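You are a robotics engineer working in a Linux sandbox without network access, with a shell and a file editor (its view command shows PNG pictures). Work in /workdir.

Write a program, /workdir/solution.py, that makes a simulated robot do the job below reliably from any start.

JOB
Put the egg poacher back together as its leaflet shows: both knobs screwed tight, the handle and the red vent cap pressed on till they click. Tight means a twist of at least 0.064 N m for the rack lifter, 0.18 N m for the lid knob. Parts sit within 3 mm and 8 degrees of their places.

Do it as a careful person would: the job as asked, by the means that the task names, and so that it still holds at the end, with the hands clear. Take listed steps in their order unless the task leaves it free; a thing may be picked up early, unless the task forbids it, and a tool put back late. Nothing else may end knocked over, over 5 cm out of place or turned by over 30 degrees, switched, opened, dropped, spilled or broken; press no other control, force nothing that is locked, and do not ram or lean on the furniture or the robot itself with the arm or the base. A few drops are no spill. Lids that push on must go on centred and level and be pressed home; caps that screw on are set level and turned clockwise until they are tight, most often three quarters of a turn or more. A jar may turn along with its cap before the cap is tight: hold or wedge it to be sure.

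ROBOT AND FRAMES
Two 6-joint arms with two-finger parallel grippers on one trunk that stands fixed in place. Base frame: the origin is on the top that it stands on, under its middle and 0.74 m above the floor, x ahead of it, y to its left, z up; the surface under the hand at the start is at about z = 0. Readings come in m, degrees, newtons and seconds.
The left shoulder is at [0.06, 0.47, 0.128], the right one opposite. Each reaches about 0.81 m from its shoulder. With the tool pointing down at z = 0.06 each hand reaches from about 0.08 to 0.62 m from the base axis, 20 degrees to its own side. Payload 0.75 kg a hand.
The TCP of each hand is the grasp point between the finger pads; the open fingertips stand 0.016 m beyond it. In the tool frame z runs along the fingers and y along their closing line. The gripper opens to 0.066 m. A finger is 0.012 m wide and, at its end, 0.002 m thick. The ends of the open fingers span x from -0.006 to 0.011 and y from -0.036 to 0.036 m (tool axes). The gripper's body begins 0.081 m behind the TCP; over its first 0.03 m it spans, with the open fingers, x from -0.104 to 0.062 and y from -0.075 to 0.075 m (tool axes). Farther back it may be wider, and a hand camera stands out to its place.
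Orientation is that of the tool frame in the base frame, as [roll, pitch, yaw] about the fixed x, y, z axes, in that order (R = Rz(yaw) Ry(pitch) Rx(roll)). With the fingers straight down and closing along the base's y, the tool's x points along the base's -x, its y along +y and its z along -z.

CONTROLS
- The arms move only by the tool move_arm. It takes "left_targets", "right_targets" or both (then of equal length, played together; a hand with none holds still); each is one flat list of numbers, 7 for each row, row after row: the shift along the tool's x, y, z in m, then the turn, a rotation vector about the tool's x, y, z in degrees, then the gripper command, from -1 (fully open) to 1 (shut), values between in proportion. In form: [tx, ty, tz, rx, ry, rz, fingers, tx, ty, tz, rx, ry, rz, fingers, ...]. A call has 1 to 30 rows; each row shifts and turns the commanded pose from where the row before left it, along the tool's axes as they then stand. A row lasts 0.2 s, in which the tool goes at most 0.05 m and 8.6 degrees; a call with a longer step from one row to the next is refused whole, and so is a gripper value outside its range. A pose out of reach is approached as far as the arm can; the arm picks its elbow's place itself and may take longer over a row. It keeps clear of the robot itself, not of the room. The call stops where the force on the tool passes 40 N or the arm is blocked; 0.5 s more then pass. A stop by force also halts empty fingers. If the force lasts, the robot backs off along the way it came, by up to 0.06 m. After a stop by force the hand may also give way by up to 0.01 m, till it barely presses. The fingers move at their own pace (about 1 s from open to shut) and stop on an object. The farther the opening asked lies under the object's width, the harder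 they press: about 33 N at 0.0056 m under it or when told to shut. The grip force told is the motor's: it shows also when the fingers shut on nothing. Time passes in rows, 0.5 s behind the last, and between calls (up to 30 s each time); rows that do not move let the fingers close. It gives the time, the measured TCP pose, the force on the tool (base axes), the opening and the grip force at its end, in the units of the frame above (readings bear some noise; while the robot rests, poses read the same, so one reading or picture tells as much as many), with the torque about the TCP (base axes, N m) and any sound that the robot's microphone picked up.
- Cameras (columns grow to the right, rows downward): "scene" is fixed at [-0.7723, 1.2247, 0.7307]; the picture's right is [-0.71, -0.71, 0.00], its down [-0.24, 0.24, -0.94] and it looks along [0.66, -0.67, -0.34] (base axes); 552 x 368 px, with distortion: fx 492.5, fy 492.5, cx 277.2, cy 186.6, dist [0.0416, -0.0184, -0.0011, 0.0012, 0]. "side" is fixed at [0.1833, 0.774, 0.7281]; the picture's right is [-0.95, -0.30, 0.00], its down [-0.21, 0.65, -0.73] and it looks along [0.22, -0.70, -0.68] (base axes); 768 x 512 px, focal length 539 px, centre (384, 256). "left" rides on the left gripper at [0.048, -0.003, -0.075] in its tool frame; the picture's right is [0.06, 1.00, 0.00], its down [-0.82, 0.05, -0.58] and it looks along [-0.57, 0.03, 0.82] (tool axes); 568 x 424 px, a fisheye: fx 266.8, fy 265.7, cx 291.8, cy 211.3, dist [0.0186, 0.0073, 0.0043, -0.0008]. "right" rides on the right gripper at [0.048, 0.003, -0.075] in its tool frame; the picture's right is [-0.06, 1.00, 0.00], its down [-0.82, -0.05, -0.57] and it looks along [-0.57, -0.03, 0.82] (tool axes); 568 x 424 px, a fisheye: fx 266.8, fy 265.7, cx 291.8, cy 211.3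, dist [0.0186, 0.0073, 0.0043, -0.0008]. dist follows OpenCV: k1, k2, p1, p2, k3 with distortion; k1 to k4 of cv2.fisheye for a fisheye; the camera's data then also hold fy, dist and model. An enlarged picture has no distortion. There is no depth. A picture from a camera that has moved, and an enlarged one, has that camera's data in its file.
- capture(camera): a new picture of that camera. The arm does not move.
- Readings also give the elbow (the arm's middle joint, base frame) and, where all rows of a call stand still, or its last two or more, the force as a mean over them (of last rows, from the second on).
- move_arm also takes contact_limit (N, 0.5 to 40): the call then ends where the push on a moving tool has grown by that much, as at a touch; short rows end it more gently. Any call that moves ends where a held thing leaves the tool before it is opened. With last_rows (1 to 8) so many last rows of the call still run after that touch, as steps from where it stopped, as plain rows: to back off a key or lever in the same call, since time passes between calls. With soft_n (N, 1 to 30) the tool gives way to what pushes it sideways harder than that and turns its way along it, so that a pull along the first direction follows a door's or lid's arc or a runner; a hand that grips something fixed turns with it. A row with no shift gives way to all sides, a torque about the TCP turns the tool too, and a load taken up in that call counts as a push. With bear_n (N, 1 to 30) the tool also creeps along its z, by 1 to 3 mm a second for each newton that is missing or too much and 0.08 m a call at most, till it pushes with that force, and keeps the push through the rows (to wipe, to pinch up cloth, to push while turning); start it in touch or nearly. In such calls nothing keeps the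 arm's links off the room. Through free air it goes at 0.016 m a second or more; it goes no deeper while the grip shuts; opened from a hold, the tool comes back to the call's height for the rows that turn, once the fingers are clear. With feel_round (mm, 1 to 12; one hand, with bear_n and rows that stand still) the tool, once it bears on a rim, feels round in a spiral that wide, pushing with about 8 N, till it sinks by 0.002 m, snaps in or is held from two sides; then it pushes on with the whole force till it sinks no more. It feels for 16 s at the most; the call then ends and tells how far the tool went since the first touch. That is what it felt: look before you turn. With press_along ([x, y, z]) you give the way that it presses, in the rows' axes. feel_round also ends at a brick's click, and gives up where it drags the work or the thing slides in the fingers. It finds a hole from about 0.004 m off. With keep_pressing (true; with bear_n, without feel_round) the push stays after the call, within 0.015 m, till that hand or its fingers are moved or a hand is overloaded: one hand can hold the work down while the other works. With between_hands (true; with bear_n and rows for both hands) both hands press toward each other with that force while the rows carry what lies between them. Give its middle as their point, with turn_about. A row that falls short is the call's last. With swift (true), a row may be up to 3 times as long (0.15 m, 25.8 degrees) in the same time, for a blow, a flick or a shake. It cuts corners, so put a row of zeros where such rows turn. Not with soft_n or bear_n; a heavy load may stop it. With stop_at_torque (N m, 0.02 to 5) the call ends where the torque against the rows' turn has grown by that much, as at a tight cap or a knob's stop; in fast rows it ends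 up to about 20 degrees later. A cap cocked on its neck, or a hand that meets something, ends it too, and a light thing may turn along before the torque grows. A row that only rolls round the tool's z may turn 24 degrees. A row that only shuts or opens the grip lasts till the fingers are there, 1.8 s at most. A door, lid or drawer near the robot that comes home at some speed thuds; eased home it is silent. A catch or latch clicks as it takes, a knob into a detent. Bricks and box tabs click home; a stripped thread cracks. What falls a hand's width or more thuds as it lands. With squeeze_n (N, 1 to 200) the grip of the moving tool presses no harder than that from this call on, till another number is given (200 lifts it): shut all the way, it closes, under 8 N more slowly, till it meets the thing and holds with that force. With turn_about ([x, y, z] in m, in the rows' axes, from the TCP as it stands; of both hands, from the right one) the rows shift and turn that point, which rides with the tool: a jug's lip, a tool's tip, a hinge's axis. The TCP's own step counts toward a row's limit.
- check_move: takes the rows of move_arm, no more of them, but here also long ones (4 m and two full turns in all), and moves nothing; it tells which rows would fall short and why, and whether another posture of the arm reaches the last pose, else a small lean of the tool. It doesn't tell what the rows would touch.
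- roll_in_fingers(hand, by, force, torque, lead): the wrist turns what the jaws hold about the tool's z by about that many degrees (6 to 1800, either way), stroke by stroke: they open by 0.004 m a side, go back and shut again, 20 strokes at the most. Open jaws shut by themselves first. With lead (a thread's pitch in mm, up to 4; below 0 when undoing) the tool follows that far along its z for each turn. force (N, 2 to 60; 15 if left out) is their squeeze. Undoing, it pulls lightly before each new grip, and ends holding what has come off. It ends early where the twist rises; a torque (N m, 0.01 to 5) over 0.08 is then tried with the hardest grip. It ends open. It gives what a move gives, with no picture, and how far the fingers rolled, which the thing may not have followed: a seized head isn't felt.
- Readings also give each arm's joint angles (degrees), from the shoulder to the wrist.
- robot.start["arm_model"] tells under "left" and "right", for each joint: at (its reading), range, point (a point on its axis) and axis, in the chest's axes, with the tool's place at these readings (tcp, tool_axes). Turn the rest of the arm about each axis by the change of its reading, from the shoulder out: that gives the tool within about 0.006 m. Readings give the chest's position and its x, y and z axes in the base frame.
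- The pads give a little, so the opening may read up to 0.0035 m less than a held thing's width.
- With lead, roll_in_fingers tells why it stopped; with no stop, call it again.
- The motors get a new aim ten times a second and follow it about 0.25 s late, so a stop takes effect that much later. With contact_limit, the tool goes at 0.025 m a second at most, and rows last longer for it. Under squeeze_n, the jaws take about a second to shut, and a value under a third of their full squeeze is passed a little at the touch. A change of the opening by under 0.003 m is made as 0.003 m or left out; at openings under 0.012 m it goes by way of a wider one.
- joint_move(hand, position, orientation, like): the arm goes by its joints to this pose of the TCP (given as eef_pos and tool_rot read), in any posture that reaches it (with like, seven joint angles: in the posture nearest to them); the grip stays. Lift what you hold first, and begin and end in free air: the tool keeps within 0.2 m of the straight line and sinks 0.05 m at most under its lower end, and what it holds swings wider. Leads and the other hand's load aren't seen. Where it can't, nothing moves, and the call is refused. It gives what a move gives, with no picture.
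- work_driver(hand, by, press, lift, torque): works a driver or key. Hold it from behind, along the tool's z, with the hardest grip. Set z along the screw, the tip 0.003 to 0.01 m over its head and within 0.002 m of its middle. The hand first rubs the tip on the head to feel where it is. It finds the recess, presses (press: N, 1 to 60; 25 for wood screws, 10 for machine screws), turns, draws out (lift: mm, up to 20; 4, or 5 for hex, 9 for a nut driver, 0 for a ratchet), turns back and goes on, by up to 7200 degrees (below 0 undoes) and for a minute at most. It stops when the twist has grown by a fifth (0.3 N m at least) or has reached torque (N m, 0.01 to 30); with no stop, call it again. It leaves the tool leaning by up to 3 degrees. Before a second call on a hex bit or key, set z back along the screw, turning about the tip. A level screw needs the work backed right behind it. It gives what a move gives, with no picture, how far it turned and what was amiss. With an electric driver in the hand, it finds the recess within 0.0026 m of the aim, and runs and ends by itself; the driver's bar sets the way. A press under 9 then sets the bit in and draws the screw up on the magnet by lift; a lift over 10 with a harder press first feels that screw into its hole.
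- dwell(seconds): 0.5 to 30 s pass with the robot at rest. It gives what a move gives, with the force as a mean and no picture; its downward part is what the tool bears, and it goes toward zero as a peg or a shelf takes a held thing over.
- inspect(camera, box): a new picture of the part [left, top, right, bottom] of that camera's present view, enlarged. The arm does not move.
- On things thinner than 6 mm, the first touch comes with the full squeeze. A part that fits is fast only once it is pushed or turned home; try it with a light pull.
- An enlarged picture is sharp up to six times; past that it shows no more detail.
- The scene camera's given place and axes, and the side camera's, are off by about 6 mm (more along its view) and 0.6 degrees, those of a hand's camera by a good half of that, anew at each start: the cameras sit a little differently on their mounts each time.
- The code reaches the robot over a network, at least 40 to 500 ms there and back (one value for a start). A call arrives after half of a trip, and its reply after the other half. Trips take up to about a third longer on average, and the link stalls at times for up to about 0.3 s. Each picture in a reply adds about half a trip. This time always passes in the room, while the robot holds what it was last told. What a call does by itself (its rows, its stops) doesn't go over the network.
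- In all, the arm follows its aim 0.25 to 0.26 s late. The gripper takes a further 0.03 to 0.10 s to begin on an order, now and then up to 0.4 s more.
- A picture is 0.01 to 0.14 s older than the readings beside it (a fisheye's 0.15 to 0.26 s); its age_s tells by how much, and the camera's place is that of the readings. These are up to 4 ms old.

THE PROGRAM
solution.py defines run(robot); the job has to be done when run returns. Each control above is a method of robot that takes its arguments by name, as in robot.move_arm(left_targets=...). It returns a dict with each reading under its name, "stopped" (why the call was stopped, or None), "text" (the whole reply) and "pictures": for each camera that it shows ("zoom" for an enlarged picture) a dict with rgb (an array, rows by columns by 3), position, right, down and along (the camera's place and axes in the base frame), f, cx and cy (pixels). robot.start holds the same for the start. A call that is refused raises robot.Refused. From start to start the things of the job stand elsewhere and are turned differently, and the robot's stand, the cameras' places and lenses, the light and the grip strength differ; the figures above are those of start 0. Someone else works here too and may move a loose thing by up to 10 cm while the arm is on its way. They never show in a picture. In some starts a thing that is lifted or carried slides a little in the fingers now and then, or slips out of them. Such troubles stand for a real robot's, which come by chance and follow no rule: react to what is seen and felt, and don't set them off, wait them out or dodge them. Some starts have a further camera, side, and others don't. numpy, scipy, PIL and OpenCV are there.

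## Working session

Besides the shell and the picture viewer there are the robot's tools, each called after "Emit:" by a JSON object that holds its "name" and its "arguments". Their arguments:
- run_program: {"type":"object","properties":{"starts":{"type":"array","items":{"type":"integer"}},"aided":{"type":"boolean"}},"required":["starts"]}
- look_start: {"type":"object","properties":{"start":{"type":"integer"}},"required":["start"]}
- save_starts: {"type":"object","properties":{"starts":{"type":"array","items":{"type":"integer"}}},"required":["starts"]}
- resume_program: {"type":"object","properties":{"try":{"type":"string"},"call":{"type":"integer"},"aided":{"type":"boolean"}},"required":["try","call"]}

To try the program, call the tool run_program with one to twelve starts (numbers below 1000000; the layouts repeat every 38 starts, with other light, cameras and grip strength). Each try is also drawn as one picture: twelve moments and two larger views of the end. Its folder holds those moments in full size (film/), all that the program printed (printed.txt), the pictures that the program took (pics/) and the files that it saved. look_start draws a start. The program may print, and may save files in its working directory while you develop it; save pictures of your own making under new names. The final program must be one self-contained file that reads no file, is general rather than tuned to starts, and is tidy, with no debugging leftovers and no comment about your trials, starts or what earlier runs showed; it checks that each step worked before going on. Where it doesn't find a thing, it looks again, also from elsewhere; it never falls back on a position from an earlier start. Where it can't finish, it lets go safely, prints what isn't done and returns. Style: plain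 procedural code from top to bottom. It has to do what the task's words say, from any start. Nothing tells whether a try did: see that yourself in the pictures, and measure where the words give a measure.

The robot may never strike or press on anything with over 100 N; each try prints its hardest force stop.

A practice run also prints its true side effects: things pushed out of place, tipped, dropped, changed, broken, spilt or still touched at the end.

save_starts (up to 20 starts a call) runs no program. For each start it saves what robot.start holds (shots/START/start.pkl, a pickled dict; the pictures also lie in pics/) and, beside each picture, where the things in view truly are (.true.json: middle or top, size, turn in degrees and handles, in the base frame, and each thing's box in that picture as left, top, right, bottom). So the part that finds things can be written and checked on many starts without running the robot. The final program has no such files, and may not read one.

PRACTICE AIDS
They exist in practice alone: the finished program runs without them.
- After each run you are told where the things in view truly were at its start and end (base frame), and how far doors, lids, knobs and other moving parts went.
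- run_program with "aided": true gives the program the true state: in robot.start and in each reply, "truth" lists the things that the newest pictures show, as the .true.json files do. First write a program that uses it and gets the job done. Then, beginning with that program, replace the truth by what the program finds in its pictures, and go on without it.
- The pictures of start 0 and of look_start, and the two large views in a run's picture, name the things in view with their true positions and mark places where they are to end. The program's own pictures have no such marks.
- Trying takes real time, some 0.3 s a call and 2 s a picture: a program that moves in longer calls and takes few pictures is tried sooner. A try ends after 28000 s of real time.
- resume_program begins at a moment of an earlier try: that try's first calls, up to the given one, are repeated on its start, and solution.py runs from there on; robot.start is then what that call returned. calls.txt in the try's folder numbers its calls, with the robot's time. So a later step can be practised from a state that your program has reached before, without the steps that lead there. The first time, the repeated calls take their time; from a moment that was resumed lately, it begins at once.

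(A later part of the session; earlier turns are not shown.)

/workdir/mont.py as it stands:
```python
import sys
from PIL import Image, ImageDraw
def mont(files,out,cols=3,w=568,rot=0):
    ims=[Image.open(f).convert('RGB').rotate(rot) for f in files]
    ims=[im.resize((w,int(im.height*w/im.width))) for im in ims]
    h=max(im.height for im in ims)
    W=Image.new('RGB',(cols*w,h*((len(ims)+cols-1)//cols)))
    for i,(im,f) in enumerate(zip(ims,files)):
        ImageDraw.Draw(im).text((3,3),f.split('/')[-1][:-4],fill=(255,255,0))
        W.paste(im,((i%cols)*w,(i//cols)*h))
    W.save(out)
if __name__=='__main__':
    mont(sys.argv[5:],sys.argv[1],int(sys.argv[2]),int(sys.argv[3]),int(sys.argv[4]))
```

```bash
cd /workdir && awk '/STEP 4/,/STEP 5/' runs/026_start27/log.txt | cut -c1-260; awk '/STEP 8/,0' runs/026_start27/log.txt | cut -c1-260
```

```text
[741] === STEP 4 the rack lifter
[756] #66 exam lifter True 0.94 key None [ 0.2 -0.4  0. ] -> [ 257.7 -109.5   12.3] tilt[-0.  0.] yaw0.5 0s
[756] PICK lifter right cost 0.8 w0.021 [ 258.6 -108.    39.8] tilt[ 8.7 -4.9] yaw60.5v => [368.1 -23.6  78.3] tilt[ 8.7 -4.8] yaw62.0v
[766] #67 refit lifter 0.82 [ 0.3  0.2 -0.1] -> [ 258.  -109.3   12.2] tilt[-0.   0.1] yaw60.7
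[776]   sink True [-0.3  0.2  0. ] 35:6 23:6 12:5 4:4 2:6 -0:4
[781] #68 held lifter 0.93 [-0.2  0.   0.1] [ 0.2 -0.  -0.1] w 0.0196
[787] #69 held lifter 0.74 [-0.1  0.   0.3] [ 0.1 -0.2 -0.1] w 0.0196
[789] #70 refit rack 0.58 [ 0.3  2.4 -0.2] -> [367.6 -22.8  42.2] tilt[ 0.3 -0.2] yaw2.0
[799]   sink True [0.5 0.2 1. ] 10:4 5:5 4:4 3:5 -1:5
[809]   sink True [-0.1 -1.5 -0.1] 4:5 3:4 0:4
[818] #71 refit lifter 0.78 [ 0.6  1.2 -1.8] -> [368.1 -21.7  54.9] tilt[-0.4  0.4] yaw61.6
[823] #72 refit lifter 0.90 [ 0.  -0.6  0. ] -> [368.2 -22.3  55. ] tilt[-0.4  0.4] yaw61.3
[836]   sink True [ 0.3  0.5 -1. ] 4:2 1:1
[847]   stroke False from [367.9 -22.8  81. ] -126 [367.1 -23.4  89.5] tilt[ 0.4 -0.1] yaw-179.3v F[-0.7, -0.7, -2.6] T[0.02, -0.13, 0.0] w0.0344 
[854]   sink True [-0.2  0.2 -0.7] 14:3 11:1 8:3 4:2 1:6
[862]   stroke False from [368.3 -22.5  80. ] -126 [368.  -23.3  78.6] tilt[ 0.  -0.1] yaw180.0v F[-7.7, -11.9, -2.1] T[0.3, -0.27, -0.02] w0.0344 
[864]   sink True [ 0.2  0.8 -0.1] 
[872]   stroke False from [368.  -23.1  78.7] -126 [367.  -23.2  77.5] tilt[-0.4  0.3] yaw-180.0v F[-7.7, -11.4, -2.9] T[0.21, -0.23, 0.01] w0.034 
[874]   sink True [-0.   0.1 -0.9] 
[883]   stroke False from [368.2 -22.5  78.7] -126 [368.9 -22.1  82.6] tilt[-0.1 -0.2] yaw-180.0v F[2.9, 3.1, 1.7] T[-0.14, 0.12, -0.05] w0.034 
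[886]   sink True [-0.6 -0.5 -0.3] 5:3 0:4
[894]   stroke False from [368.8 -21.8  77.4] -125 [366.7 -23.3  79.8] tilt[-0.1  0. ] yaw179.5v F[-3.6, -5.1, -0.8] T[0.11, 0.01, 0.02] w0.034 
[901]   sink True [ 0.  -0.8  0.8] 6:-2 5:3 2:4 -1:5
[909]   stroke False from [368.2 -21.6  75.7] -125 [368.9 -23.2  73.5] tilt[-0.1  0.2] yaw178.8v F[-2.5, -4.7, 0.6] T[0.03, 0.12, -0.03] w0.0344 
[912]   sink True [0.2 0.6 0. ] 
[919]   stroke False from [368.  -22.9  75.7] -124 [367.9 -22.7  81.9] tilt[0.  0.1] yaw178.2v F[2.7, 1.6, 0.4] T[-0.21, 0.22, -0.01] w0.0344 
[928]   sink True [0.1 0.  0. ] 5:4 4:0 3:2 3:1 2:5 2:5 -0:4
[935]   stroke False from [368.1 -22.4  75.7] -123 [367.7 -22.8  76.1] tilt[-0.1 -0.1] yaw177.7v F[-3.4, -5.9, 0.2] T[0.06, -0.16, 0.0] w0.0337 
[935]   sink True [ 0.5  0.5 -0.4] 
   call 625 {'bear_n': 5, 'stop_at_torque': 0.08800000000000001} | stopped in row 15 (right hand): the torque grew by the amount asked
[944]   stroke True from [367.7 -22.8  76.1] 75 [371.1 -23.3  74.7] tilt[ 0.4 -1. ] yaw-20.7v F[7.7, 10.3, 3.6] T[-0.24, 0.25, 0.0] w0.034 
[952]   sink True [-0.1 -0.8  1.9] 5:1 3:5 -2:5
   call 634 {'bear_n': 12, 'stop_at_torque': 0.11} | stopped in row 4 (right hand): the torque grew by the amount asked
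[957]   stroke True from [368.3 -21.5  73.8] -26 [369.  -20.3  73.6] tilt[ 0.8 -0.9] yaw80.2v F[-5.2, -8.6, -2.2] T[0.24, -0.22, 0.0] w0.034 
[971] #74 exam rack True 0.77 key 0.42 [ 1.9  0.9 -0.9] -> [369.5 -21.9  41.3] tilt[ 0. -0.] yaw0.4 1s
[974] CHECKPOINT 5 call 646
[974]     real 134s
[974] === STEP 5 the lid
[1218] === STEP 8 the lid knob
[1230] #98 exam knob True 0.95 key None [-0.1  1.2  1.1] -> [ 479.1 -204.8   13.1] tilt[ 0. -0.] yaw-0.3 0s
[1230] PICK knob right cost 0.8 w0.037 [ 480.6 -204.    44.5] tilt[ 5.  -8.7] yaw29.7v => [372.3 -23.6 125.6] tilt[ 8.8 -5. ] yaw60.3v
[1240] #99 refit knob 0.90 [ 0.1  0.1 -0.1] -> [ 479.2 -204.7   12.9] tilt[0. 0.] yaw29.8
[1251]   sink True [0.  0.5 0.4] 35:5 21:6 10:5 5:6 2:4 -0:4
[1256] #100 held knob 1.00 [ 0.2 -0.  -0.3] [0.  0.9 0. ] w 0.0363
[1263] #101 held knob 0.99 [ 0.1 -0.  -0.2] [0.1 0.2 0.1] w 0.0363
[1265] #102 refit lid 0.97 [ 0.2  0.1 -0.1] -> [371.7 -24.8  63.8] tilt[ 0.1 -0.3] yaw-89.9
[1269]   sink True [ 0.2 -1.4  4.2] 8:3 -4:4
[1275]   sink True [0.7 0.  1.9] 
[1282] #103 refit knob 0.69 [-1.1 -1.  -1.1] -> [370.4 -25.8  98. ] tilt[-0.1 -0.6] yaw60.5
[1288] #104 refit knob 0.64 [-0.4 -0.7 -0. ] -> [370.  -26.6  97.9] tilt[-0.1 -0.6] yaw60.4
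[1298]   sink True [ 0.4  0.8 -1.2] 1:5
[1306]   stroke False from [369.6 -27.3 127.1] -127 [370.7 -28.8 141.9] tilt[ 0.2 -0. ] yaw-179.5v F[-8.2, -10.7, -4.3] T[0.19, -0.2, 0.0] w0.05 
[1312]   sink True [ 0.4 -1.4 -1.3] 13:6 4:6 1:6
[1319]   stroke False from [369.6 -25.1 126.6] -126 [369.2 -26.2 128.7] tilt[-0.1  0. ] yaw179.8v F[-5.6, -7.9, -2.0] T[0.09, 0.0, 0.03] w0.05 
[1323]   sink True [0.2 0.1 2.4] -2:5
[1331]   stroke False from [369.8 -26.6 122.1] -125 [371.3 -26.8 128.9] tilt[ 0.1 -0.3] yaw179.2v F[6.1, 8.7, 5.4] T[-0.31, 0.19, -0.01] w0.0503 
[1337]   sink True [ 0.2 -0.4  1.4] 5:2 3:6 -1:3
[1344]   stroke False from [369.8 -26.1 122.4] -125 [369.4 -26.3 124.3] tilt[0.  0.1] yaw178.7v F[5.8, 8.2, 4.7] T[-0.29, 0.2, 0.01] w0.0503 
[1344]   sink True [ 0.6 -0.2 -1.1] 
   call 909 {'bear_n': 5, 'stop_at_torque': 0.21600000000000003} | stopped in row 12 (right hand): the torque grew by the amount asked
[1350]   stroke True from [369.4 -26.3 124.3] 21 [371.6 -25.9 123. ] tilt[ 0.6 -0.8] yaw33.1v F[-3.4, -4.0, -2.1] T[0.15, -0.18, -0.06] w0.0503 
[1354]   sink True [-0.6 -0.1 -1.3] 
   call 914 {'bear_n': 12, 'stop_at_torque': 0.27} | stopped in row 5 (right hand): the torque grew by the amount asked
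[1358]   stroke True from [370.6 -26.5 124.4] -26 [370.4 -25.6 124.6] tilt[ 1.5 -1.1] yaw79.7v F[-2.9, -3.8, -1.4] T[0.16, -0.14, 0.0] w0.05 
[1371] #106 exam lid True 0.76 key 0.55 [-0.5  0.1  0.9] -> [371.2 -24.7  64.7] tilt[-0.  -0.1] yaw-116.5 1s
[1378] #107 refit knob 0.67 [1.2 0.2 0. ] -> [370.3 -25.3  95. ] tilt[-0.3 -0.3] yaw34.2
[1387]   sink True [-1.2 -0.4 -0.7] 20:5 3:6 1:5
[1398]   sink True [-0.7 -0.8 -0.2] 1:-1 1:-2 1:-2 0:14
[1412] #109 exam lid True 0.80 key 0.66 [-0.1 -1.6 -0.3] -> [371.1 -26.3  64.4] tilt[-0.  -0.1] yaw-89.2 1s
[1415] CHECKPOINT 9 call 956
[1415]     real 157s
```

View /workdir/runs/026_start27/film.png

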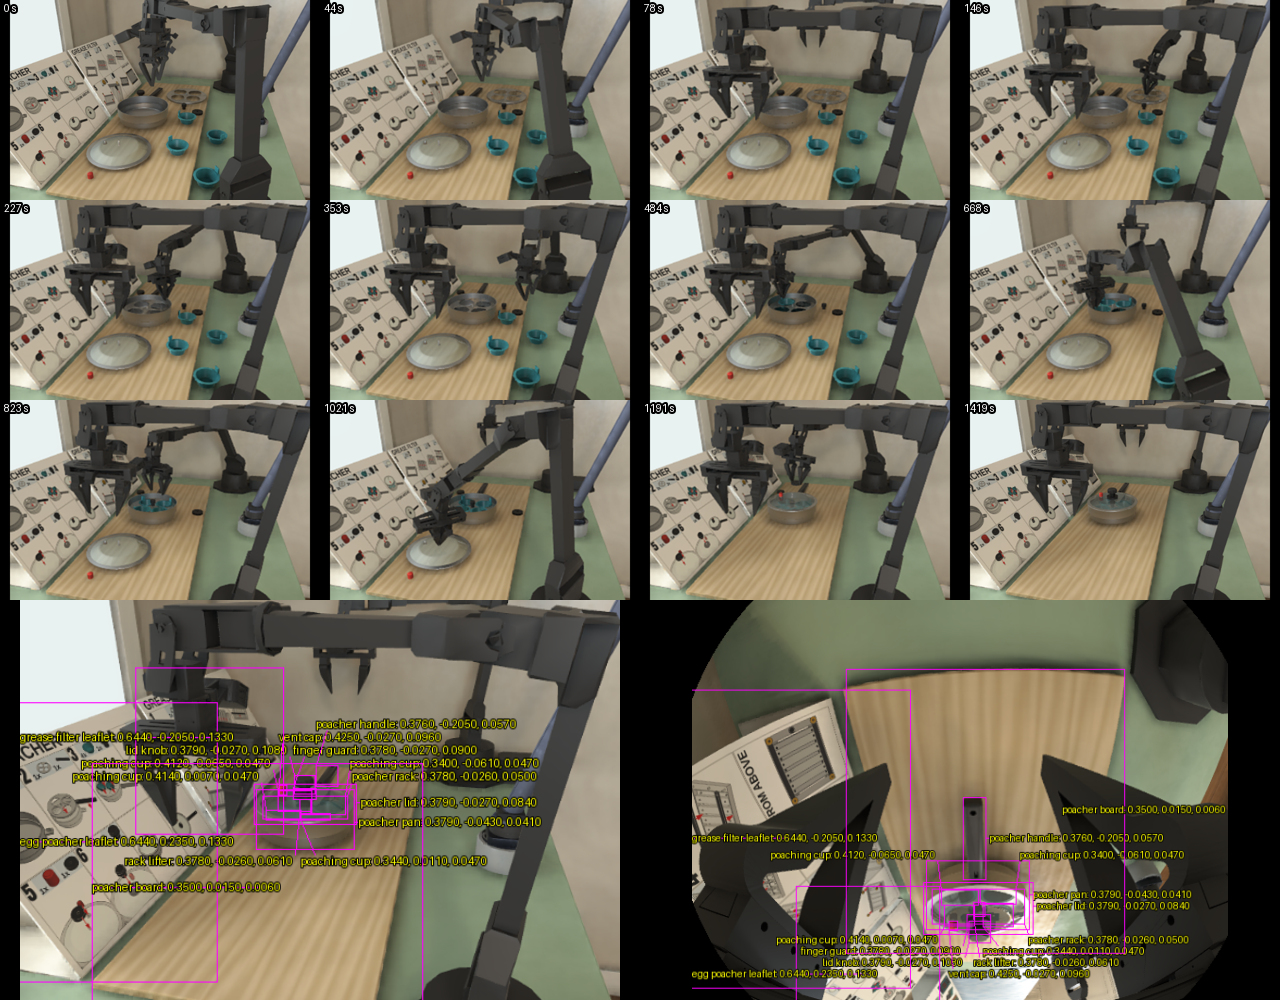

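```bash
cd /workdir && for s in 27 0 9 2; do echo "##### $s"; grep -B5 -A4 "TROUBLE" runs/026_start$s/log.txt | grep -v "   call" | cut -c1-210 | head -75; done
```

```text
##### 27
[363] #25 refit cup 0.90 [ 0.4  0.5 -0.8] -> [227.7   9.7  10.6] tilt[-0.1  0. ] yaw-7.9
[376]   sink True [0.3 0.3 0. ] 45:3 37:3 30:5 18:5 7:2 4:4 2:5 -0:5
[382] #26 held cup 0.78 [-1.1  1.3 -0.3] [-1.3  0.3  4. ] w 0.0059
[390] #27 held cup 0.83 [-0.3  0.2 -0.6] [-0.6  0.3  0.5] w 0.0059
[391] #28 refit rack 0.00 [0. 0. 0.] -> [369.  -21.8  40.8] tilt[ 0.1 -0.1] yaw0.0
[391] TROUBLE the rack is no longer where it was [368.5 -77.  119.3] tilt[ -3.3 -14.1] yaw78.9v F[1.0, 2.4, 4.7] T[-0.25, 0.2, -0.05] w0.0059 
[407]   sink True [-0.6 -0.1 -0.5] 12:6 7:5 2:4 1:5
[423] #31 exam pan True 0.78 key 0.65 [-0.5  0.7  0.9] -> [371.8 -22.2  13.2] tilt[-0.1 -0.2] yaw-90.1 0s
[436] #33 exam cup True 0.77 key 0.86 [-1.5 -0.8 -1.1] -> [ 273.8 -211.7   11.4] tilt[-0.  0.] yaw-47.5 1s
[436] PICK cup right cost 0.3 w0.003 [ 298.  -232.9   60.4] tilt[-0.  0.] yaw42.5v => [430.  -75.6  73.2] tilt[ 0.1 -0.1] yaw46.1v
##### 0
[86] === STEP 1 the rack
[94] #2 exam pan True 0.68 key 0.67 [-0.1  1.   1.8] -> [403.  -15.8  13.7] tilt[-0.2  0.1] yaw-89.1 0s
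[107] #4 exam rack True 0.66 key 0.7 [0.9 1.4 0.4] -> [ 277.7 -281.1   13.8] tilt[-0.1 -0. ] yaw0.8 0s
[107] PICK rack right cost 0.7 w0.006 [ 278.7 -280.    39.7] tilt[ 7.1 -7. ] yaw45.9v => [404.2 -14.6  67.6] tilt[ 7.  -6.8] yaw45.9v
[113] #5 refit rack 0.16 [ 1.5 -0.7 -0.8] -> [ 279.2 -281.9   13. ] tilt[-0.1  0.1] yaw0.4
[113] TROUBLE the rack is no longer where it was [ 278.  -277.2   87.4] tilt[ 7.2 -7.1] yaw45.7v F[-0.6, 0.7, 5.7] T[-0.27, 0.25, 0.04] w0.036 
[127] #8 exam pan True 0.83 key 0.69 [ 0.8  0.4 -0.1] -> [403.9 -15.4  13.6] tilt[-0.   0.4] yaw-89.4 0s
[139] #10 exam rack False  key None [0. 0. 0.] -> [ 279.2 -281.9   13. ] tilt[-0.1  0.1] yaw0.4 0s
[162] #13 SEEK rack [(1.63, [354.0, -340.0, 12.0]), (0.95, [414.0, -22.0, 12.0]), (0.77, [421.0, -99.0, 12.0])]
[175] #15 exam rack True 0.66 key 0.85 [0.3 0.1 0.7] -> [ 354.6 -339.5   13.1] tilt[-0.   0.1] yaw1.8 0s
--
[366] #36 refit cup 0.91 [ 0.3  1.1 -1.3] -> [234.4 -22.3  13.1] tilt[-0.1  0.4] yaw-8.0
[375]   sink True [ 1.2  0.5 -0.5] 42:2 36:4 27:5 15:5 7:4 3:4 0:4
[382] #37 held cup 0.84 [-0.6  1.8 -0.5] [-2.6  1.   3.8] w 0.006
[388] #38 held cup 0.79 [-0.4  0.2 -0.2] [-5.2 -0.   0.4] w 0.006
[389] #39 refit rack 0.00 [0. 0. 0.] -> [376.1 -29.7  42.1] tilt[-0.  0.] yaw0.7
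[389] TROUBLE the rack is no longer where it was [376.3 -84.6 117.9] tilt[ -3.4 -15.3] yaw79.8v F[1.4, 1.3, 3.4] T[-0.25, 0.22, -0.09] w0.006 
[400]   sink False [  2.3  -4.5 -46.4] 96:3 86:3 78:1 68:5 58:6 48:9 46:21
[417] #42 exam pan True 0.72 key 0.78 [ 0.2 -1.5  0. ] -> [378.5 -30.6  13.4] tilt[-0.1  0.1] yaw-88.8 0s
[428] #44 exam cup True 0.60 key 0.89 [ 0.7 -0.6  3.7] -> [403.7 -92.9  49.5] tilt[0. 0.] yaw-44.0 1s
[428] PICK cup right cost 0.1 w0.003 [ 429.1 -112.6   98.5] tilt[0. 0.] yaw46.0v => [436.6 -86.6  73.7] tilt[ 0.1 -0.2] yaw45.2v
--
[1114] #104 held guard 0.54 [1.8 0.7 2. ] [-0.1  2.5  0.4] w 0.0394
[1115] #105 refit lid 0.98 [3.6 1.8 0.1] -> [378.  -30.5  64.4] tilt[-0.   0.2] yaw-87.9
[1123]   sink True [0.3 0.  0.8] 24:5 12:5 6:5 3:4 1:4 -1:3
[1131]   sink False [-0.5 -1.  -3.7] 10:5 5:7 4:8 4:14 4:14 4:13 4:17
[1135] #106 held guard 0.06 [ 0.1 -0.1  0.1] [-0.  -0.2  0.1] w 0.0
[1135] TROUBLE the guard does not lie in the fingers as it should [366.4 -52.9 150. ] tilt[10.2 -6. ] yaw62.7v F[11.1, 13.5, 2.5] T[-0.34, 0.13, 0.02] w0.0 
[1152] #109 exam lid True 0.62 key 0.83 [-0.8 -2.6  0.9] -> [377.2 -33.1  65.3] tilt[-0.2  0.1] yaw-89.7 0s
[1161] #111 exam guard False  key None [0. 0. 0.] -> [364.7 -55.4 128.5] tilt[-0.8  0.4] yaw61.9 0s
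[1176] #114 SEEK guard [(0.63, [82.0, -375.0, 59.0]), (0.56, [20.0, -40.0, 100.0]), (0.43, [147.0, -433.0, 60.0])]
[1250] #117 SEEK guard [(0.43, [153.0, -438.0, 58.0]), (0.41, [98.0, -382.0, 60.0]), (0.39, [100.0, 381.0, 60.0])]
[1250] TROUBLE the guard was not found [374.2 398.9 224.7] tilt[0.3 1.1] yaw-89.9v F[10.9, -3.4, 4.0] T[0.0, 0.3, 0.05] w0.0655 
[1266] #120 exam lid True 0.60 key 0.7 [ 1.1 -1.  -0.5] -> [378.3 -34.2  64.8] tilt[-0.   0.2] yaw-88.1 1s
[1277] #122 exam guard False  key None [0. 0. 0.] -> [364.7 -55.4 128.5] tilt[-0.8  0.4] yaw61.9 0s
[1293] #125 SEEK guard [(0.72, [85.0, -375.0, 61.0]), (0.56, [21.0, -39.0, 100.0]), (0.5, [146.0, -433.0, 60.0])]
[1367] #128 SEEK guard [(0.43, [102.0, -382.0, 60.0]), (0.41, [105.0, 380.0, 60.0]), (0.39, [155.0, -441.0, 60.0])]
[1367] TROUBLE the guard was not found [373.8 397.4 225.7] tilt[0.4 1.2] yaw-90.1v F[11.2, -3.4, 4.2] T[0.05, 0.25, 0.02] w0.0655 
[1383] #131 exam lid True 0.70 key 0.74 [-0.7  0.3  0.8] -> [377.6 -33.9  65.6] tilt[0.1 0.5] yaw-88.7 0s
[1394] #133 exam guard False  key None [0. 0. 0.] -> [364.7 -55.4 128.5] tilt[-0.8  0.4] yaw61.9 0s
[1411] #136 SEEK guard [(0.57, [21.0, -39.0, 100.0]), (0.49, [146.0, -432.0, 60.0]), (0.43, [70.0, -377.0, 60.0])]
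[1485] #139 SEEK guard [(0.46, [11.0, -44.0, 99.0]), (0.42, [99.0, 381.0, 60.0]), (0.4, [100.0, -384.0, 60.0])]
[1485] TROUBLE the guard was not found [369.3 401.5 230.4] tilt[ 0.1 -0.1] yaw-90.2v F[10.9, -2.4, 2.8] T[0.05, 0.21, 0.03] w0.0655 
[1500] #142 exam lid True 0.70 key 0.75 [-0.  -0.  -0.1] -> [377.5 -33.9  65.5] tilt[0.1 0.5] yaw-88.7 1s
[1512] #144 exam guard False  key None [0. 0. 0.] -> [364.7 -55.4 128.5] tilt[-0.8  0.4] yaw61.9 0s
[1528] #147 SEEK guard [(0.64, [25.0, -34.0, 100.0]), (0.53, [147.0, -435.0, 60.0]), (0.47, [71.0, -375.0, 60.0])]
[1602] #150 SEEK guard [(0.43, [95.0, -382.0, 60.0]), (0.38, [102.0, 380.0, 60.0]), (0.37, [20.0, -37.0, 100.0])]
[1602] TROUBLE the guard was not found [373.9 397.4 223.9] tilt[0.1 1.1] yaw-90.1v F[11.9, -2.6, 3.2] T[-0.04, 0.19, 0.02] w0.0655 
##### 9
[87] === STEP 1 the rack
[96] #2 exam pan True 0.71 key 0.84 [-0.6 -0.2  0.7] -> [406.  -36.   14.1] tilt[-0.1 -0.2] yaw-90.0 0s
[108] #4 exam rack True 0.65 key 0.79 [-0.8  1.1  1.8] -> [ 275.2 -298.7   14.7] tilt[-0.  -0.1] yaw89.9 0s
[108] PICK rack right cost 0.8 w0.006 [ 276.3 -297.6   40.7] tilt[ 7.  -7.2] yaw44.9v => [406.9 -34.8  68.1] tilt[ 7.  -7.2] yaw45.0v
[114] #5 refit rack 0.13 [-0.3 -0.2  0.1] -> [ 275.  -298.9   14.8] tilt[-0.1 -0.2] yaw91.0
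[114] TROUBLE the rack is no longer where it was [ 276.6 -296.1   92. ] tilt[ 8.2 -7.5] yaw44.6v F[-0.3, 1.8, 5.6] T[-0.2, 0.16, 0.04] w0.0359 
[128] #8 exam pan True 0.77 key 0.89 [0.2 0.2 0.1] -> [406.1 -35.8  14.2] tilt[ 0.  -0.2] yaw-90.0 0s
[139] #10 exam rack False  key None [0. 0. 0.] -> [ 275.  -298.9   14.8] tilt[-0.1 -0.2] yaw91.0 0s
[160] #13 SEEK rack [(1.61, [311.0, -362.0, 14.0]), (0.79, [403.0, -50.0, 12.0]), (0.61, [278.0, -389.0, 12.0])]
[172] #15 exam rack True 0.56 key 0.77 [0.3 1.1 0.6] -> [ 311.4 -360.4   14.3] tilt[-0.1 -0. ] yaw89.0 0s
##### 2
[261] #14 exam pan True 0.87 key 0.58 [-0.2 -4.5  0.4] -> [380.3 -28.4  13.1] tilt[-0.2 -0. ] yaw-91.8 0s
[277] #16 exam handle True 0.71 key 0.94 [-1.6  1.2  1.9] -> [ 476.9 -265.5   13. ] tilt[ 0.1 -0. ] yaw-90.5 0s
[277] PICK handle right cost 0.6 w0.024 [ 477.4 -205.    33. ] tilt[ 0.1 -0. ] yaw89.5v => [ 376.5 -146.2   69.4] tilt[-0.2 -0. ] yaw88.2v
[287] #17 refit handle 0.93 [ 0.3  0.8 -1.7] -> [ 477.1 -264.8   11.3] tilt[-0.1 -0.1] yaw-90.5
[300]   sink True [-0.1 -0.9 -0.9] 37:1 25:6 14:5 6:5 2:4 1:5
[302] TROUBLE the fingers did not close on the handle [ 476.5 -204.4   30.4] tilt[-0.3  0.1] yaw89.7v F[-6.9, -5.8, 1.8] T[0.19, -0.23, -0.01] w0.0 
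[323] #20 exam pan True 0.74 key 0.85 [-0.5 -0.1  0.1] -> [379.8 -28.5  13.2] tilt[0.1 0. ] yaw-91.7 0s
[339] #22 exam handle False  key None [0. 0. 0.] -> [ 477.1 -264.8   11.3] tilt[-0.1 -0.1] yaw-90.5 0s
[361] #25 SEEK handle [(1.33, [422.0, -223.0, 12.0]), (1.13, [420.0, -245.0, 12.0]), (1.09, [425.0, -199.0, 12.0])]
[376] #27 exam handle True 0.69 key 0.83 [ 0.3 -0.5  1.2] -> [ 422.7 -223.1   13.1] tilt[0. 0.] yaw-96.9 0s
--
[714] #54 refit cup 0.83 [ 0.6  0.5 -0.7] -> [415.    3.7  23.9] tilt[ 0.1 -0.2] yaw44.7
[730] #56 exam cup True 0.83 key 0.83 [ 3.3 -4.4  7.6] -> [164.2 338.    7.2] tilt[  0.1 -19.6] yaw17.4 0s
[730] PICK cup left cost 5.4 w0.003 [178.3 342.3  63.4] tilt[  9.8 -16.4] yaw-71.0v => [325.5  32.2  72.5] tilt[-6.8  7.1] yaw43.3v
[736] #57 refit cup 0.90 [ 1.5  0.1 -0.9] -> [165.7 338.1   6.3] tilt[ -0.1 -19.7] yaw16.9
[747]   sink False [ -7.2   0.1 -12.9] 38:6 25:7 15:12 13:28
[749] TROUBLE the fingers did not get round the cup [180.2 342.1  74.1] tilt[  9.2 -17.5] yaw-71.1v F[2.0, 5.1, 24.5] T[-0.52, 0.06, -0.1] w0.0154 
[770] #60 exam pan True 0.85 key 0.65 [-1.  -0.   1.1] -> [379.2 -27.6  13.2] tilt[-0.1  0. ] yaw-90.7 0s
[790] #62 exam cup True 0.85 key 0.88 [-15.7  -0.7  -6.1] -> [150.  337.4   0.2] tilt[-0.  0.] yaw18.0 0s
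[790] PICK cup left cost 3.3 w0.003 [181.5 344.   49.2] tilt[-0.  0.] yaw-72.0v => [322.2  29.9  74.3] tilt[-0.  -0.2] yaw44.3v
[796] #63 refit cup 0.90 [ 0.9  0.4 -0.4] -> [150.9 337.8  -0.2] tilt[ 0.  -0.1] yaw19.7
--
[1507] #107 held knob 0.94 [-0.1  0.1  0.3] [-0.   0.   0.1] w 0.0362
[1509] #108 refit lid 0.80 [ 0.3 -0.2  0.3] -> [381.1 -27.3  64.2] tilt[-0.4  0.1] yaw-90.0
[1518]   sink True [ 0.1 -0.4 -1.1] 26:6 16:5 7:5 1:6
[1532]   sink True [1.  2.8 2.5] 7:6 4:14 4:14 4:14 4:14 -2:9
[1540] #109 refit knob 0.59 [-2.6 -5.2 -1.8] -> [378.6 -32.2  97.6] tilt[-0.2  0. ] yaw45.3
[1540] TROUBLE the knob does not sit right [379.1 -33.2 164.8] tilt[ 6.1 -6.3] yaw45.2v F[-4.5, -6.2, -1.0] T[-0.09, 0.02, -0.08] w0.0659 
[1558] #112 exam lid True 0.70 key 0.71 [-2.5 -4.6  0. ] -> [378.6 -31.9  64.2] tilt[ 0.  -0.1] yaw-91.3 1s
[1574] #114 exam knob True 0.90 key None [-0.   0.4 -0.1] -> [378.6 -31.8  97.5] tilt[-0. -0.] yaw46.5 0s
[1574] PICK knob right cost 0.8 w0.037 [379.8 -30.6 129. ] tilt[ 7.2 -6.9] yaw46.5v => [379.5 -30.5 126. ] tilt[ 8.6 -5.3] yaw58.7v
[1580] #115 refit knob 0.64 [0.2 0.3 0.1] -> [378.8 -31.6  97.6] tilt[ 0. -0.] yaw46.5
```

```bash
cd /workdir && awk '/STEP 7/,/TROUBLE/' runs/026_start0/log.txt | cut -c1-200; python3 mont.py tmp/a.png 4 400 0 runs/026_start27/02[78]*.jpg runs/026_start0/{039,099,100,101,102,103,104,105,106,107}*.jpg
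```

```text
[1061] === STEP 7 the finger guard
[1072] #101 exam guard True 0.71 key None [-0.5  1.3  0.3] -> [ 84.  126.6   1.2] tilt[-0. -0.] yaw-0.8 0s
[1072] PICK guard right cost 1.5 w0.044 [ 84.  127.9  19.7] tilt[10.  -0.2] yaw89.2v => [374.9 -31.1 105. ] tilt[ 8.7 -4.8] yaw62.1v
   call 822 {} | right hand out of reach, approached as far as the arm can: row 22 (row 22: the arm is stretched; short by 0.029 m and 0.0 degrees)
   call 823 {} | right hand out of reach, approached as far as the arm can: row 1 (row 1: the arm is stretched; short by 0.029 m and 2.0 degrees)
[1090] #102 refit guard 0.95 [ 0.4 -1.   3.3] -> [ 84.4 125.6   4.5] tilt[0.1 0.1] yaw89.4
[1100]   sink True [ 0.7 -0.4 -1. ] 33:-2 30:3 16:3 14:2 9:4 3:3 3:3 1:3
[1105] #103 held guard 0.98 [-0.3  0.1 -0. ] [-0.4 -0.1  0.4] w 0.0394
   call 846 {} | right hand out of reach, approached as far as the arm can: row 1 (row 1: the arm is stretched; short by 0.023 m and 0.0 degrees)
   call 847 {} | right hand out of reach, approached as far as the arm can: row 1 (row 1: the arm is stretched; short by 0.024 m and 0.0 degrees)
[1114] #104 held guard 0.54 [1.8 0.7 2. ] [-0.1  2.5  0.4] w 0.0394
[1115] #105 refit lid 0.98 [3.6 1.8 0.1] -> [378.  -30.5  64.4] tilt[-0.   0.2] yaw-87.9
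[1123]   sink True [0.3 0.  0.8] 24:5 12:5 6:5 3:4 1:4 -1:3
[1131]   sink False [-0.5 -1.  -3.7] 10:5 5:7 4:8 4:14 4:14 4:13 4:17
[1135] #106 held guard 0.06 [ 0.1 -0.1  0.1] [-0.  -0.2  0.1] w 0.0
[1135] TROUBLE the guard does not lie in the fingers as it should [366.4 -52.9 150. ] tilt[10.2 -6. ] yaw62.7v F[11.1, 13.5, 2.5] T[-0.34, 0.13, 0.02] w0.0 
```

View /workdir/tmp/a.png

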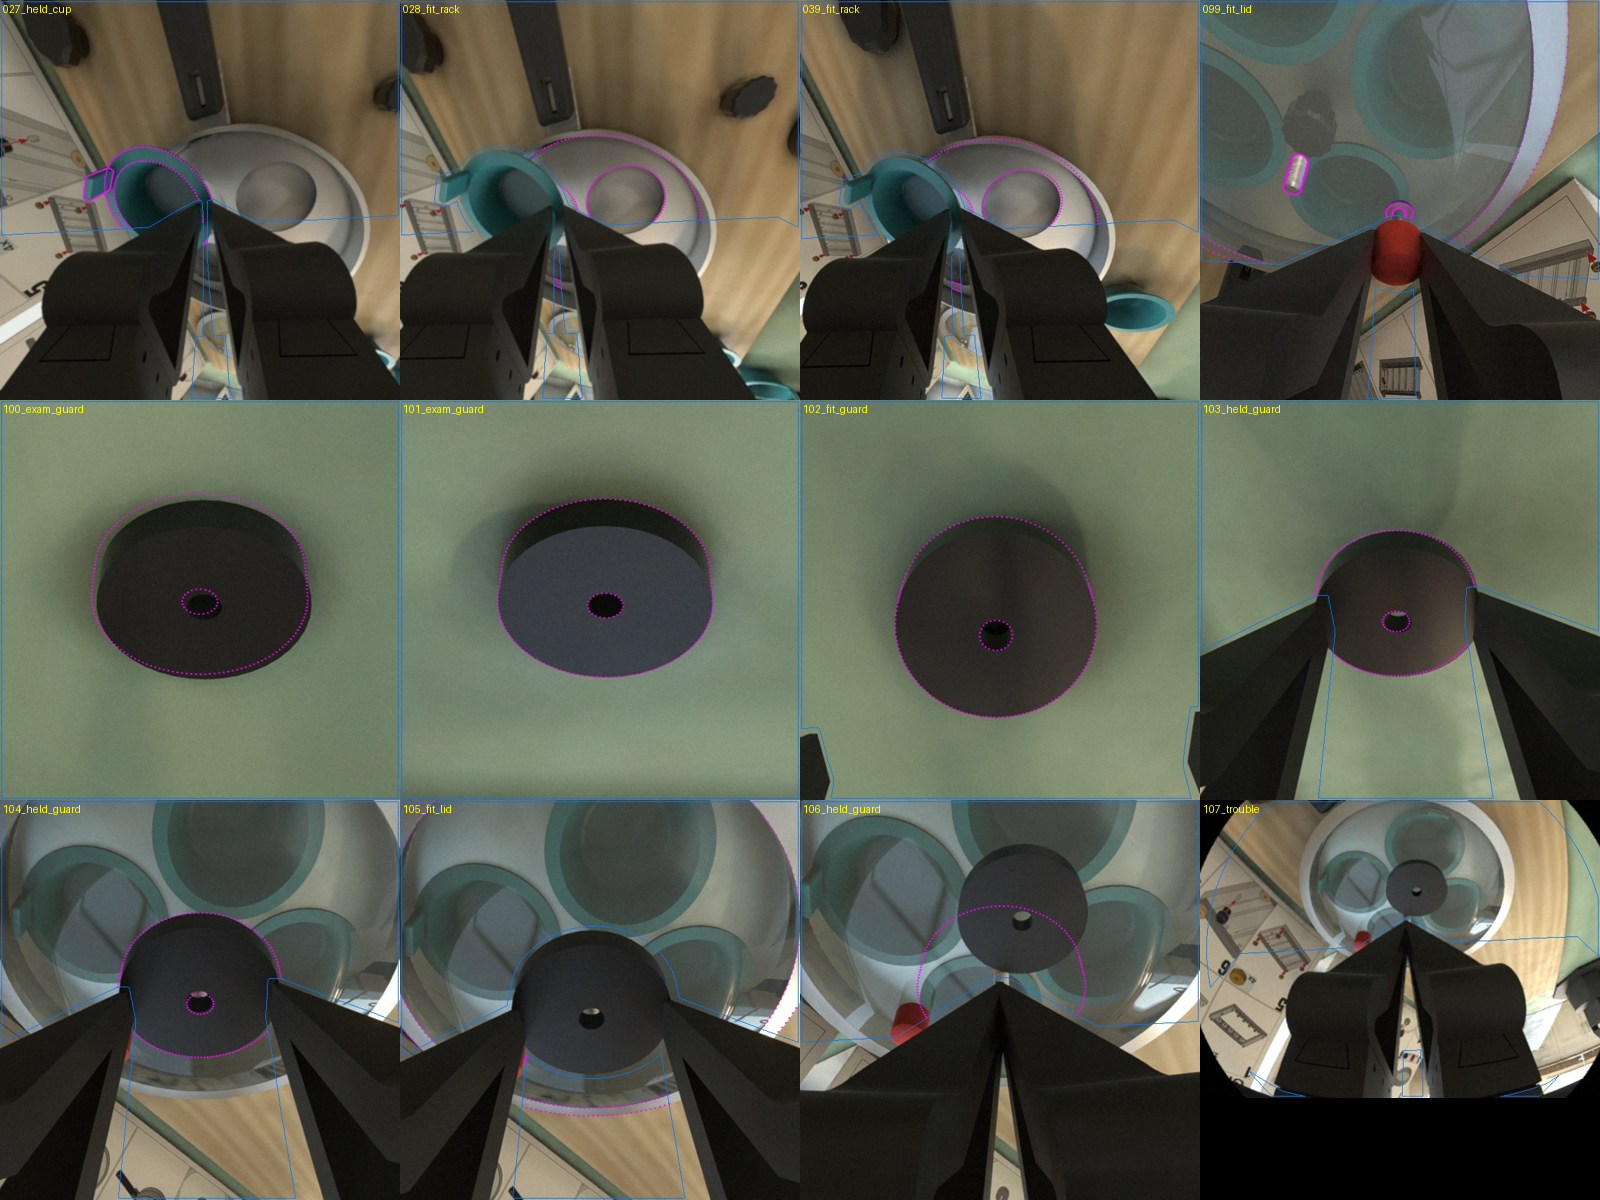

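```bash
cd /workdir && for s in 27 0 9 2; do echo "## $s"; grep " held " runs/026_start$s/log.txt | sed 's/ held//; s/  */ /g' | awk '{printf "%s | ", $0; if (NR%2==0) print ""}' | cut -c1-200; echo; done
```

```text
## 27
[150] #6 rack 0.57 [-0.5 -0. -0.8] [-0. -1.8 -0.1] w 0.0048 | [157] #7 rack 0.70 [ 0. 0.1 -0.3] [ 0.1 -0.3 0.1] w 0.0048 | 
[283] #18 handle 0.81 [-1. -0.1 -2. ] [0.2 0.9 0.3] w 0.0229 | [291] #19 handle 0.74 [ 0.8 0. -0.5] [-0.2 -0.4 -0.1] w 0.0229 | 
[382] #26 cup 0.78 [-1.1 1.3 -0.3] [-1.3 0.3 4. ] w 0.0059 | [390] #27 cup 0.83 [-0.3 0.2 -0.6] [-0.6 0.3 0.5] w 0.0059 | 
[459] #35 cup 0.79 [-0.7 -0.2 -0.1] [-0.4 -0.4 0.6] w 0.0026 | [466] #36 cup 0.74 [-0. 0.1 0.2] [0.1 0.3 0.1] w 0.0026 | 
[535] #42 cup 0.77 [ 1.5 -0.1 0.1] [-1.1 -1.8 -0.9] w 0.0026 | [544] #43 cup 0.67 [0. 0.1 0.2] [ 0.1 -0.2 0. ] w 0.0026 | 
[644] #54 cup 0.81 [ 0.2 0.5 -0.2] [ 0.2 -0.6 -0.2] w 0.0026 | [652] #55 cup 0.59 [ 0.1 0. -0.2] [-0.2 0.2 -0. ] w 0.0026 | 
[711] #61 cup 0.91 [-0.8 -0.2 0.1] [0.2 0.3 1.3] w 0.0026 | [719] #62 cup 0.73 [-0.2 -0. -0.1] [ 0. -0.2 -0.2] w 0.0026 | 
[781] #68 lifter 0.93 [-0.2 0. 0.1] [ 0.2 -0. -0.1] w 0.0196 | [787] #69 lifter 0.74 [-0.1 0. 0.3] [ 0.1 -0.2 -0.1] w 0.0196 | 
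[1025] #80 lid 0.91 [0.1 0.1 0.1] [-0.1 -1.2 0.1] w 0.0052 | [1032] #81 lid 0.95 [ 0.4 0.1 -0. ] [ 0.1 -0.3 -0.2] w 0.0052 | 
[1102] #87 cap 0.55 [ 0.3 0.2 -0. ] [-0. 0.5 0. ] w 0.0141 | [1109] #88 cap 0.55 [ 0.1 0. -0. ] [ 0. 0.2 -0. ] w 0.0141 | 
[1183] #93 guard 0.97 [ 0.5 0.2 -0.2] [-0.2 -1. 0.1] w 0.0407 | [1190] #94 guard 0.96 [-0. 0. 0.] [-0. -0.4 -0.1] w 0.0407 | 
[1256] #100 knob 1.00 [ 0.2 -0. -0.3] [0. 0.9 0. ] w 0.0363 | [1263] #101 knob 0.99 [ 0.1 -0. -0.2] [0.1 0.2 0.1] w 0.0363 | 

## 0
[198] #17 rack 0.60 [-0.7 -0.1 0.9] [ 0.2 -1.4 -0.6] w 0.0048 | [204] #18 rack 0.66 [0.3 0.1 0.1] [-0.1 0.1 0. ] w 0.0048 | 
[303] #29 handle 0.86 [ 0.2 -0.1 -1. ] [ 0.1 0.2 -0.5] w 0.0231 | [309] #30 handle 0.81 [-0.1 0. 0.1] [-0. 0.4 0. ] w 0.0231 | 
[382] #37 cup 0.84 [-0.6 1.8 -0.5] [-2.6 1. 3.8] w 0.006 | [388] #38 cup 0.79 [-0.4 0.2 -0.2] [-5.2 -0. 0.4] w 0.006 | 
[446] #46 cup 0.83 [-0.1 -0.3 -0.5] [-0.3 -0.4 -0.6] w 0.0026 | [450] #47 cup 0.73 [-0.1 0.1 -0.1] [ 0.3 0.1 -0.2] w 0.0026 | 
[510] #53 cup 0.82 [-1.7 -0.1 -1.1] [ 0.9 -0.1 2.4] w 0.0026 | [520] #54 cup 0.73 [-0.1 0. -0.2] [ 0.4 -0.4 -0.3] w 0.0026 | 
[582] #60 cup 0.84 [0.2 0.6 0.1] [ 0.7 0. -0.2] w 0.0026 | [590] #61 cup 0.67 [ 0.4 0. -0.7] [-0.7 0.1 -0.3] w 0.0026 | 
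[645] #67 cup 0.97 [ 0.4 -0.2 -0. ] [ 0.1 -0.1 -0.4] w 0.0026 | [656] #68 cup 0.59 [0.7 0.4 0.6] [ 3.1 -0.2 0.1] w 0.0026 | 
[675] #70 cup 0.60 [ 0.2 -0.2 0.8] [-0.7 -1.2 0.6] w 0.0026 | [716] #72 cup 0.61 [ 0.8 -0. 0.7] [-0.7 -0.5 1.4] w 0.0026 | 
[777] #78 lifter 0.93 [-0.3 0.1 -0.1] [0. 0.4 0. ] w 0.0196 | [782] #79 lifter 0.78 [0. 0.1 0.2] [ 0.2 -0.3 -0.1] w 0.0196 | 
[976] #90 lid 0.91 [ 0.7 0.2 -0.3] [-0.1 -1.8 0.2] w 0.0049 | [981] #91 lid 0.99 [0.1 0.1 0. ] [ 0.1 -0.1 -0.1] w 0.0049 | 
[1034] #97 cap 0.53 [ 0. 0.3 -0. ] [-0. 0.2 0. ] w 0.0134 | [1041] #98 cap 0.56 [0. 0. 0.1] [-0. 0.1 0. ] w 0.0134 | 
[1105] #103 guard 0.98 [-0.3 0.1 -0. ] [-0.4 -0.1 0.4] w 0.0394 | [1114] #104 guard 0.54 [1.8 0.7 2. ] [-0.1 2.5 0.4] w 0.0394 | 
[1135] #106 guard 0.06 [ 0.1 -0.1 0.1] [-0. -0.2 0.1] w 0.0 |  call 877 {} | stopped in row 1 (right hand): the thing left the tool | 

## 9
[194] #17 rack 0.62 [-0. -0. -0.3] [ 0.2 -0.5 -0.1] w 0.0048 | [200] #18 rack 0.80 [0. 0.2 0.2] [ 0.7 -0.6 0. ] w 0.0048 | 
[274] #26 knob 0.85 [-0.7 0.2 -0.5] [-0.1 -0.5 -0. ] w 0.0363 | [281] #27 knob 0.96 [ 0.1 -0. -0.2] [ 0. -0.2 -0. ] w 0.0363 | 
[360] #34 handle 0.95 [ 0.3 0.1 -1.4] [ 0.2 0.1 -0.1] w 0.0233 | [367] #35 handle 0.88 [ 0.1 -0. -0.4] [ 0.1 -0. 0. ] w 0.0233 | 
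[440] #42 cup 0.93 [-0.8 -0.5 -0.5] [-0.5 0.3 0.4] w 0.0026 | [446] #43 cup 0.77 [0.4 0.4 0.3] [ 0.3 -0.7 0.7] w 0.0026 | 
[506] #49 cup 0.96 [ 0. -0.4 -0.1] [-0.1 0.1 -0.5] w 0.0026 | [514] #50 cup 0.87 [-0. 0.2 0.1] [ 0.2 -0.2 -0.1] w 0.0026 | 
[574] #56 cup 0.79 [ 0.6 0.6 -0.4] [-0.4 0. 0.2] w 0.0026 | [582] #57 cup 0.59 [ 0.1 0.2 -0.5] [-0.2 -0. 0.4] w 0.0026 | 
[637] #63 cup 0.79 [0.3 0.3 0. ] [-0.8 -0.8 -1. ] w 0.0026 | [644] #64 cup 0.62 [-0.2 0.3 0.3] [ 0.5 0.5 -0.2] w 0.0026 | 
[703] #70 lifter 0.97 [-0.6 0.1 -0.1] [-0.1 0.3 -0.3] w 0.0196 | [711] #71 lifter 0.97 [-0. -0. -0.] [-0. -0.1 -0.1] w 0.0196 | 
[762] #75 lifter 1.00 [ 0.1 0.2 -0.9] [ 0. 0.3 -0. ] w 0.0192 | [768] #76 lifter 1.00 [ 0. -0. -0.2] [ 0. 0.3 -0.1] w 0.0192 | 
[849] #85 lifter 0.91 [-0.4 0.1 0.4] [-0.1 -0.8 0. ] w 0.0192 | [854] #86 lifter 0.70 [-0.2 -0. 0.2] [-0.2 0.4 0.1] w 0.0192 | 
[1133] #100 lid 0.90 [ 0.8 0.3 -0.1] [-0.4 -1.4 0.5] w 0.0048 | [1139] #101 lid 0.75 [-0. 0.1 0. ] [ 0.1 0.1 -0.2] w 0.0048 | 
[1187] #107 cap 0.79 [-0.4 0.4 0.9] [-0. 1.9 0.1] w 0.0141 | [1193] #108 cap 0.82 [0.2 0. 0.1] [-0. 0.1 0.1] w 0.0141 | 
[1251] #113 guard 0.96 [-0.3 0.1 -0.3] [ 0.2 -1.4 -0.1] w 0.04 | [1256] #114 guard 0.88 [-0. 0. 0.] [-0. -0. 0.1] w 0.04 | 
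[1311] #120 knob 1.00 [-0.2 0.1 -0.4] [-0.1 0.4 0. ] w 0.0363 | [1317] #121 knob 0.99 [ 0.1 0.1 -0. ] [-0.1 0.1 0.1] w 0.0363 | 

## 2
[159] #6 rack 0.67 [-0.2 0.1 -0.2] [ 0.9 -0.7 -0.2] w 0.0048 | [167] #7 rack 0.70 [ 0.3 0. -0. ] [-0.2 0.3 0. ] w 0.0048 | 
[406] #29 handle 0.83 [-0.2 0.2 -1.2] [0.3 1.3 0.1] w 0.023 | [416] #30 handle 0.79 [ 0.8 -0.1 -0.5] [ 0.3 -0.4 0.1] w 0.023 | 
[512] #37 cup 0.84 [-0.6 -0.2 0.1] [-0.8 0.4 0.1] w 0.0026 | [521] #38 cup 0.74 [0.4 0.4 0.3] [ 0.2 -0.1 0.5] w 0.0026 | 
[588] #44 cup 0.80 [-0.9 -0. -0.8] [-0.5 0.2 -0.6] w 0.0026 | [599] #45 cup 0.71 [-0.1 0. 0.1] [ 0. -0.1 -0.4] w 0.0026 | 
[672] #51 cup 0.81 [-0.2 0.5 0.1] [ 0.2 0.3 -0.5] w 0.0026 | [682] #52 cup 0.58 [-0. 0.1 -0.6] [-0.3 -0.3 0.6] w 0.0026 | 
[815] #64 cup 0.90 [-1.2 0.5 -0.2] [-0.5 -0.2 -0.7] w 0.0026 | [826] #65 cup 0.62 [-0.2 0.1 -0.1] [-0. 0.3 -0.1] w 0.0026 | 
[905] #71 lifter 0.96 [0. 0.2 0.4] [ 0. 0. -0.1] w 0.0195 | [912] #72 lifter 0.87 [-0.1 0. 0.3] [ 0.1 0.1 -0.1] w 0.0195 | 
[1240] #86 lid 0.88 [ 0.1 0.3 -0.5] [-0.3 -0.8 0.4] w 0.0051 | [1247] #87 lid 0.90 [-0. 0.1 0.1] [ 0.1 0.1 -0.2] w 0.0051 | 
[1315] #93 cap 0.82 [-1. 0.4 0.3] [-0.1 1.6 0.2] w 0.0138 | [1324] #94 cap 0.84 [ 0.2 0. -0. ] [-0. 0.5 0.1] w 0.0138 | 
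[1424] #99 guard 0.91 [-1.2 0.3 0.2] [ 0. -0.5 0. ] w 0.04 | [1431] #100 guard 0.97 [-0.1 0.1 0.2] [-0.1 -0.2 0.1] w 0.04 | 
[1501] #106 knob 0.96 [-0.1 0.1 0.4] [-0. 0.4 0.2] w 0.0362 | [1507] #107 knob 0.94 [-0.1 0.1 0.3] [-0. 0. 0.1] w 0.0362 | 
[1596] #116 knob 0.94 [-0.5 -0.2 0.3] [-0. 0.1 -0. ] w 0.0362 | [1600] #117 knob 0.87 [-0.5 0.1 0.6] [0. 0.7 0.1] w 0.0362 | 
```

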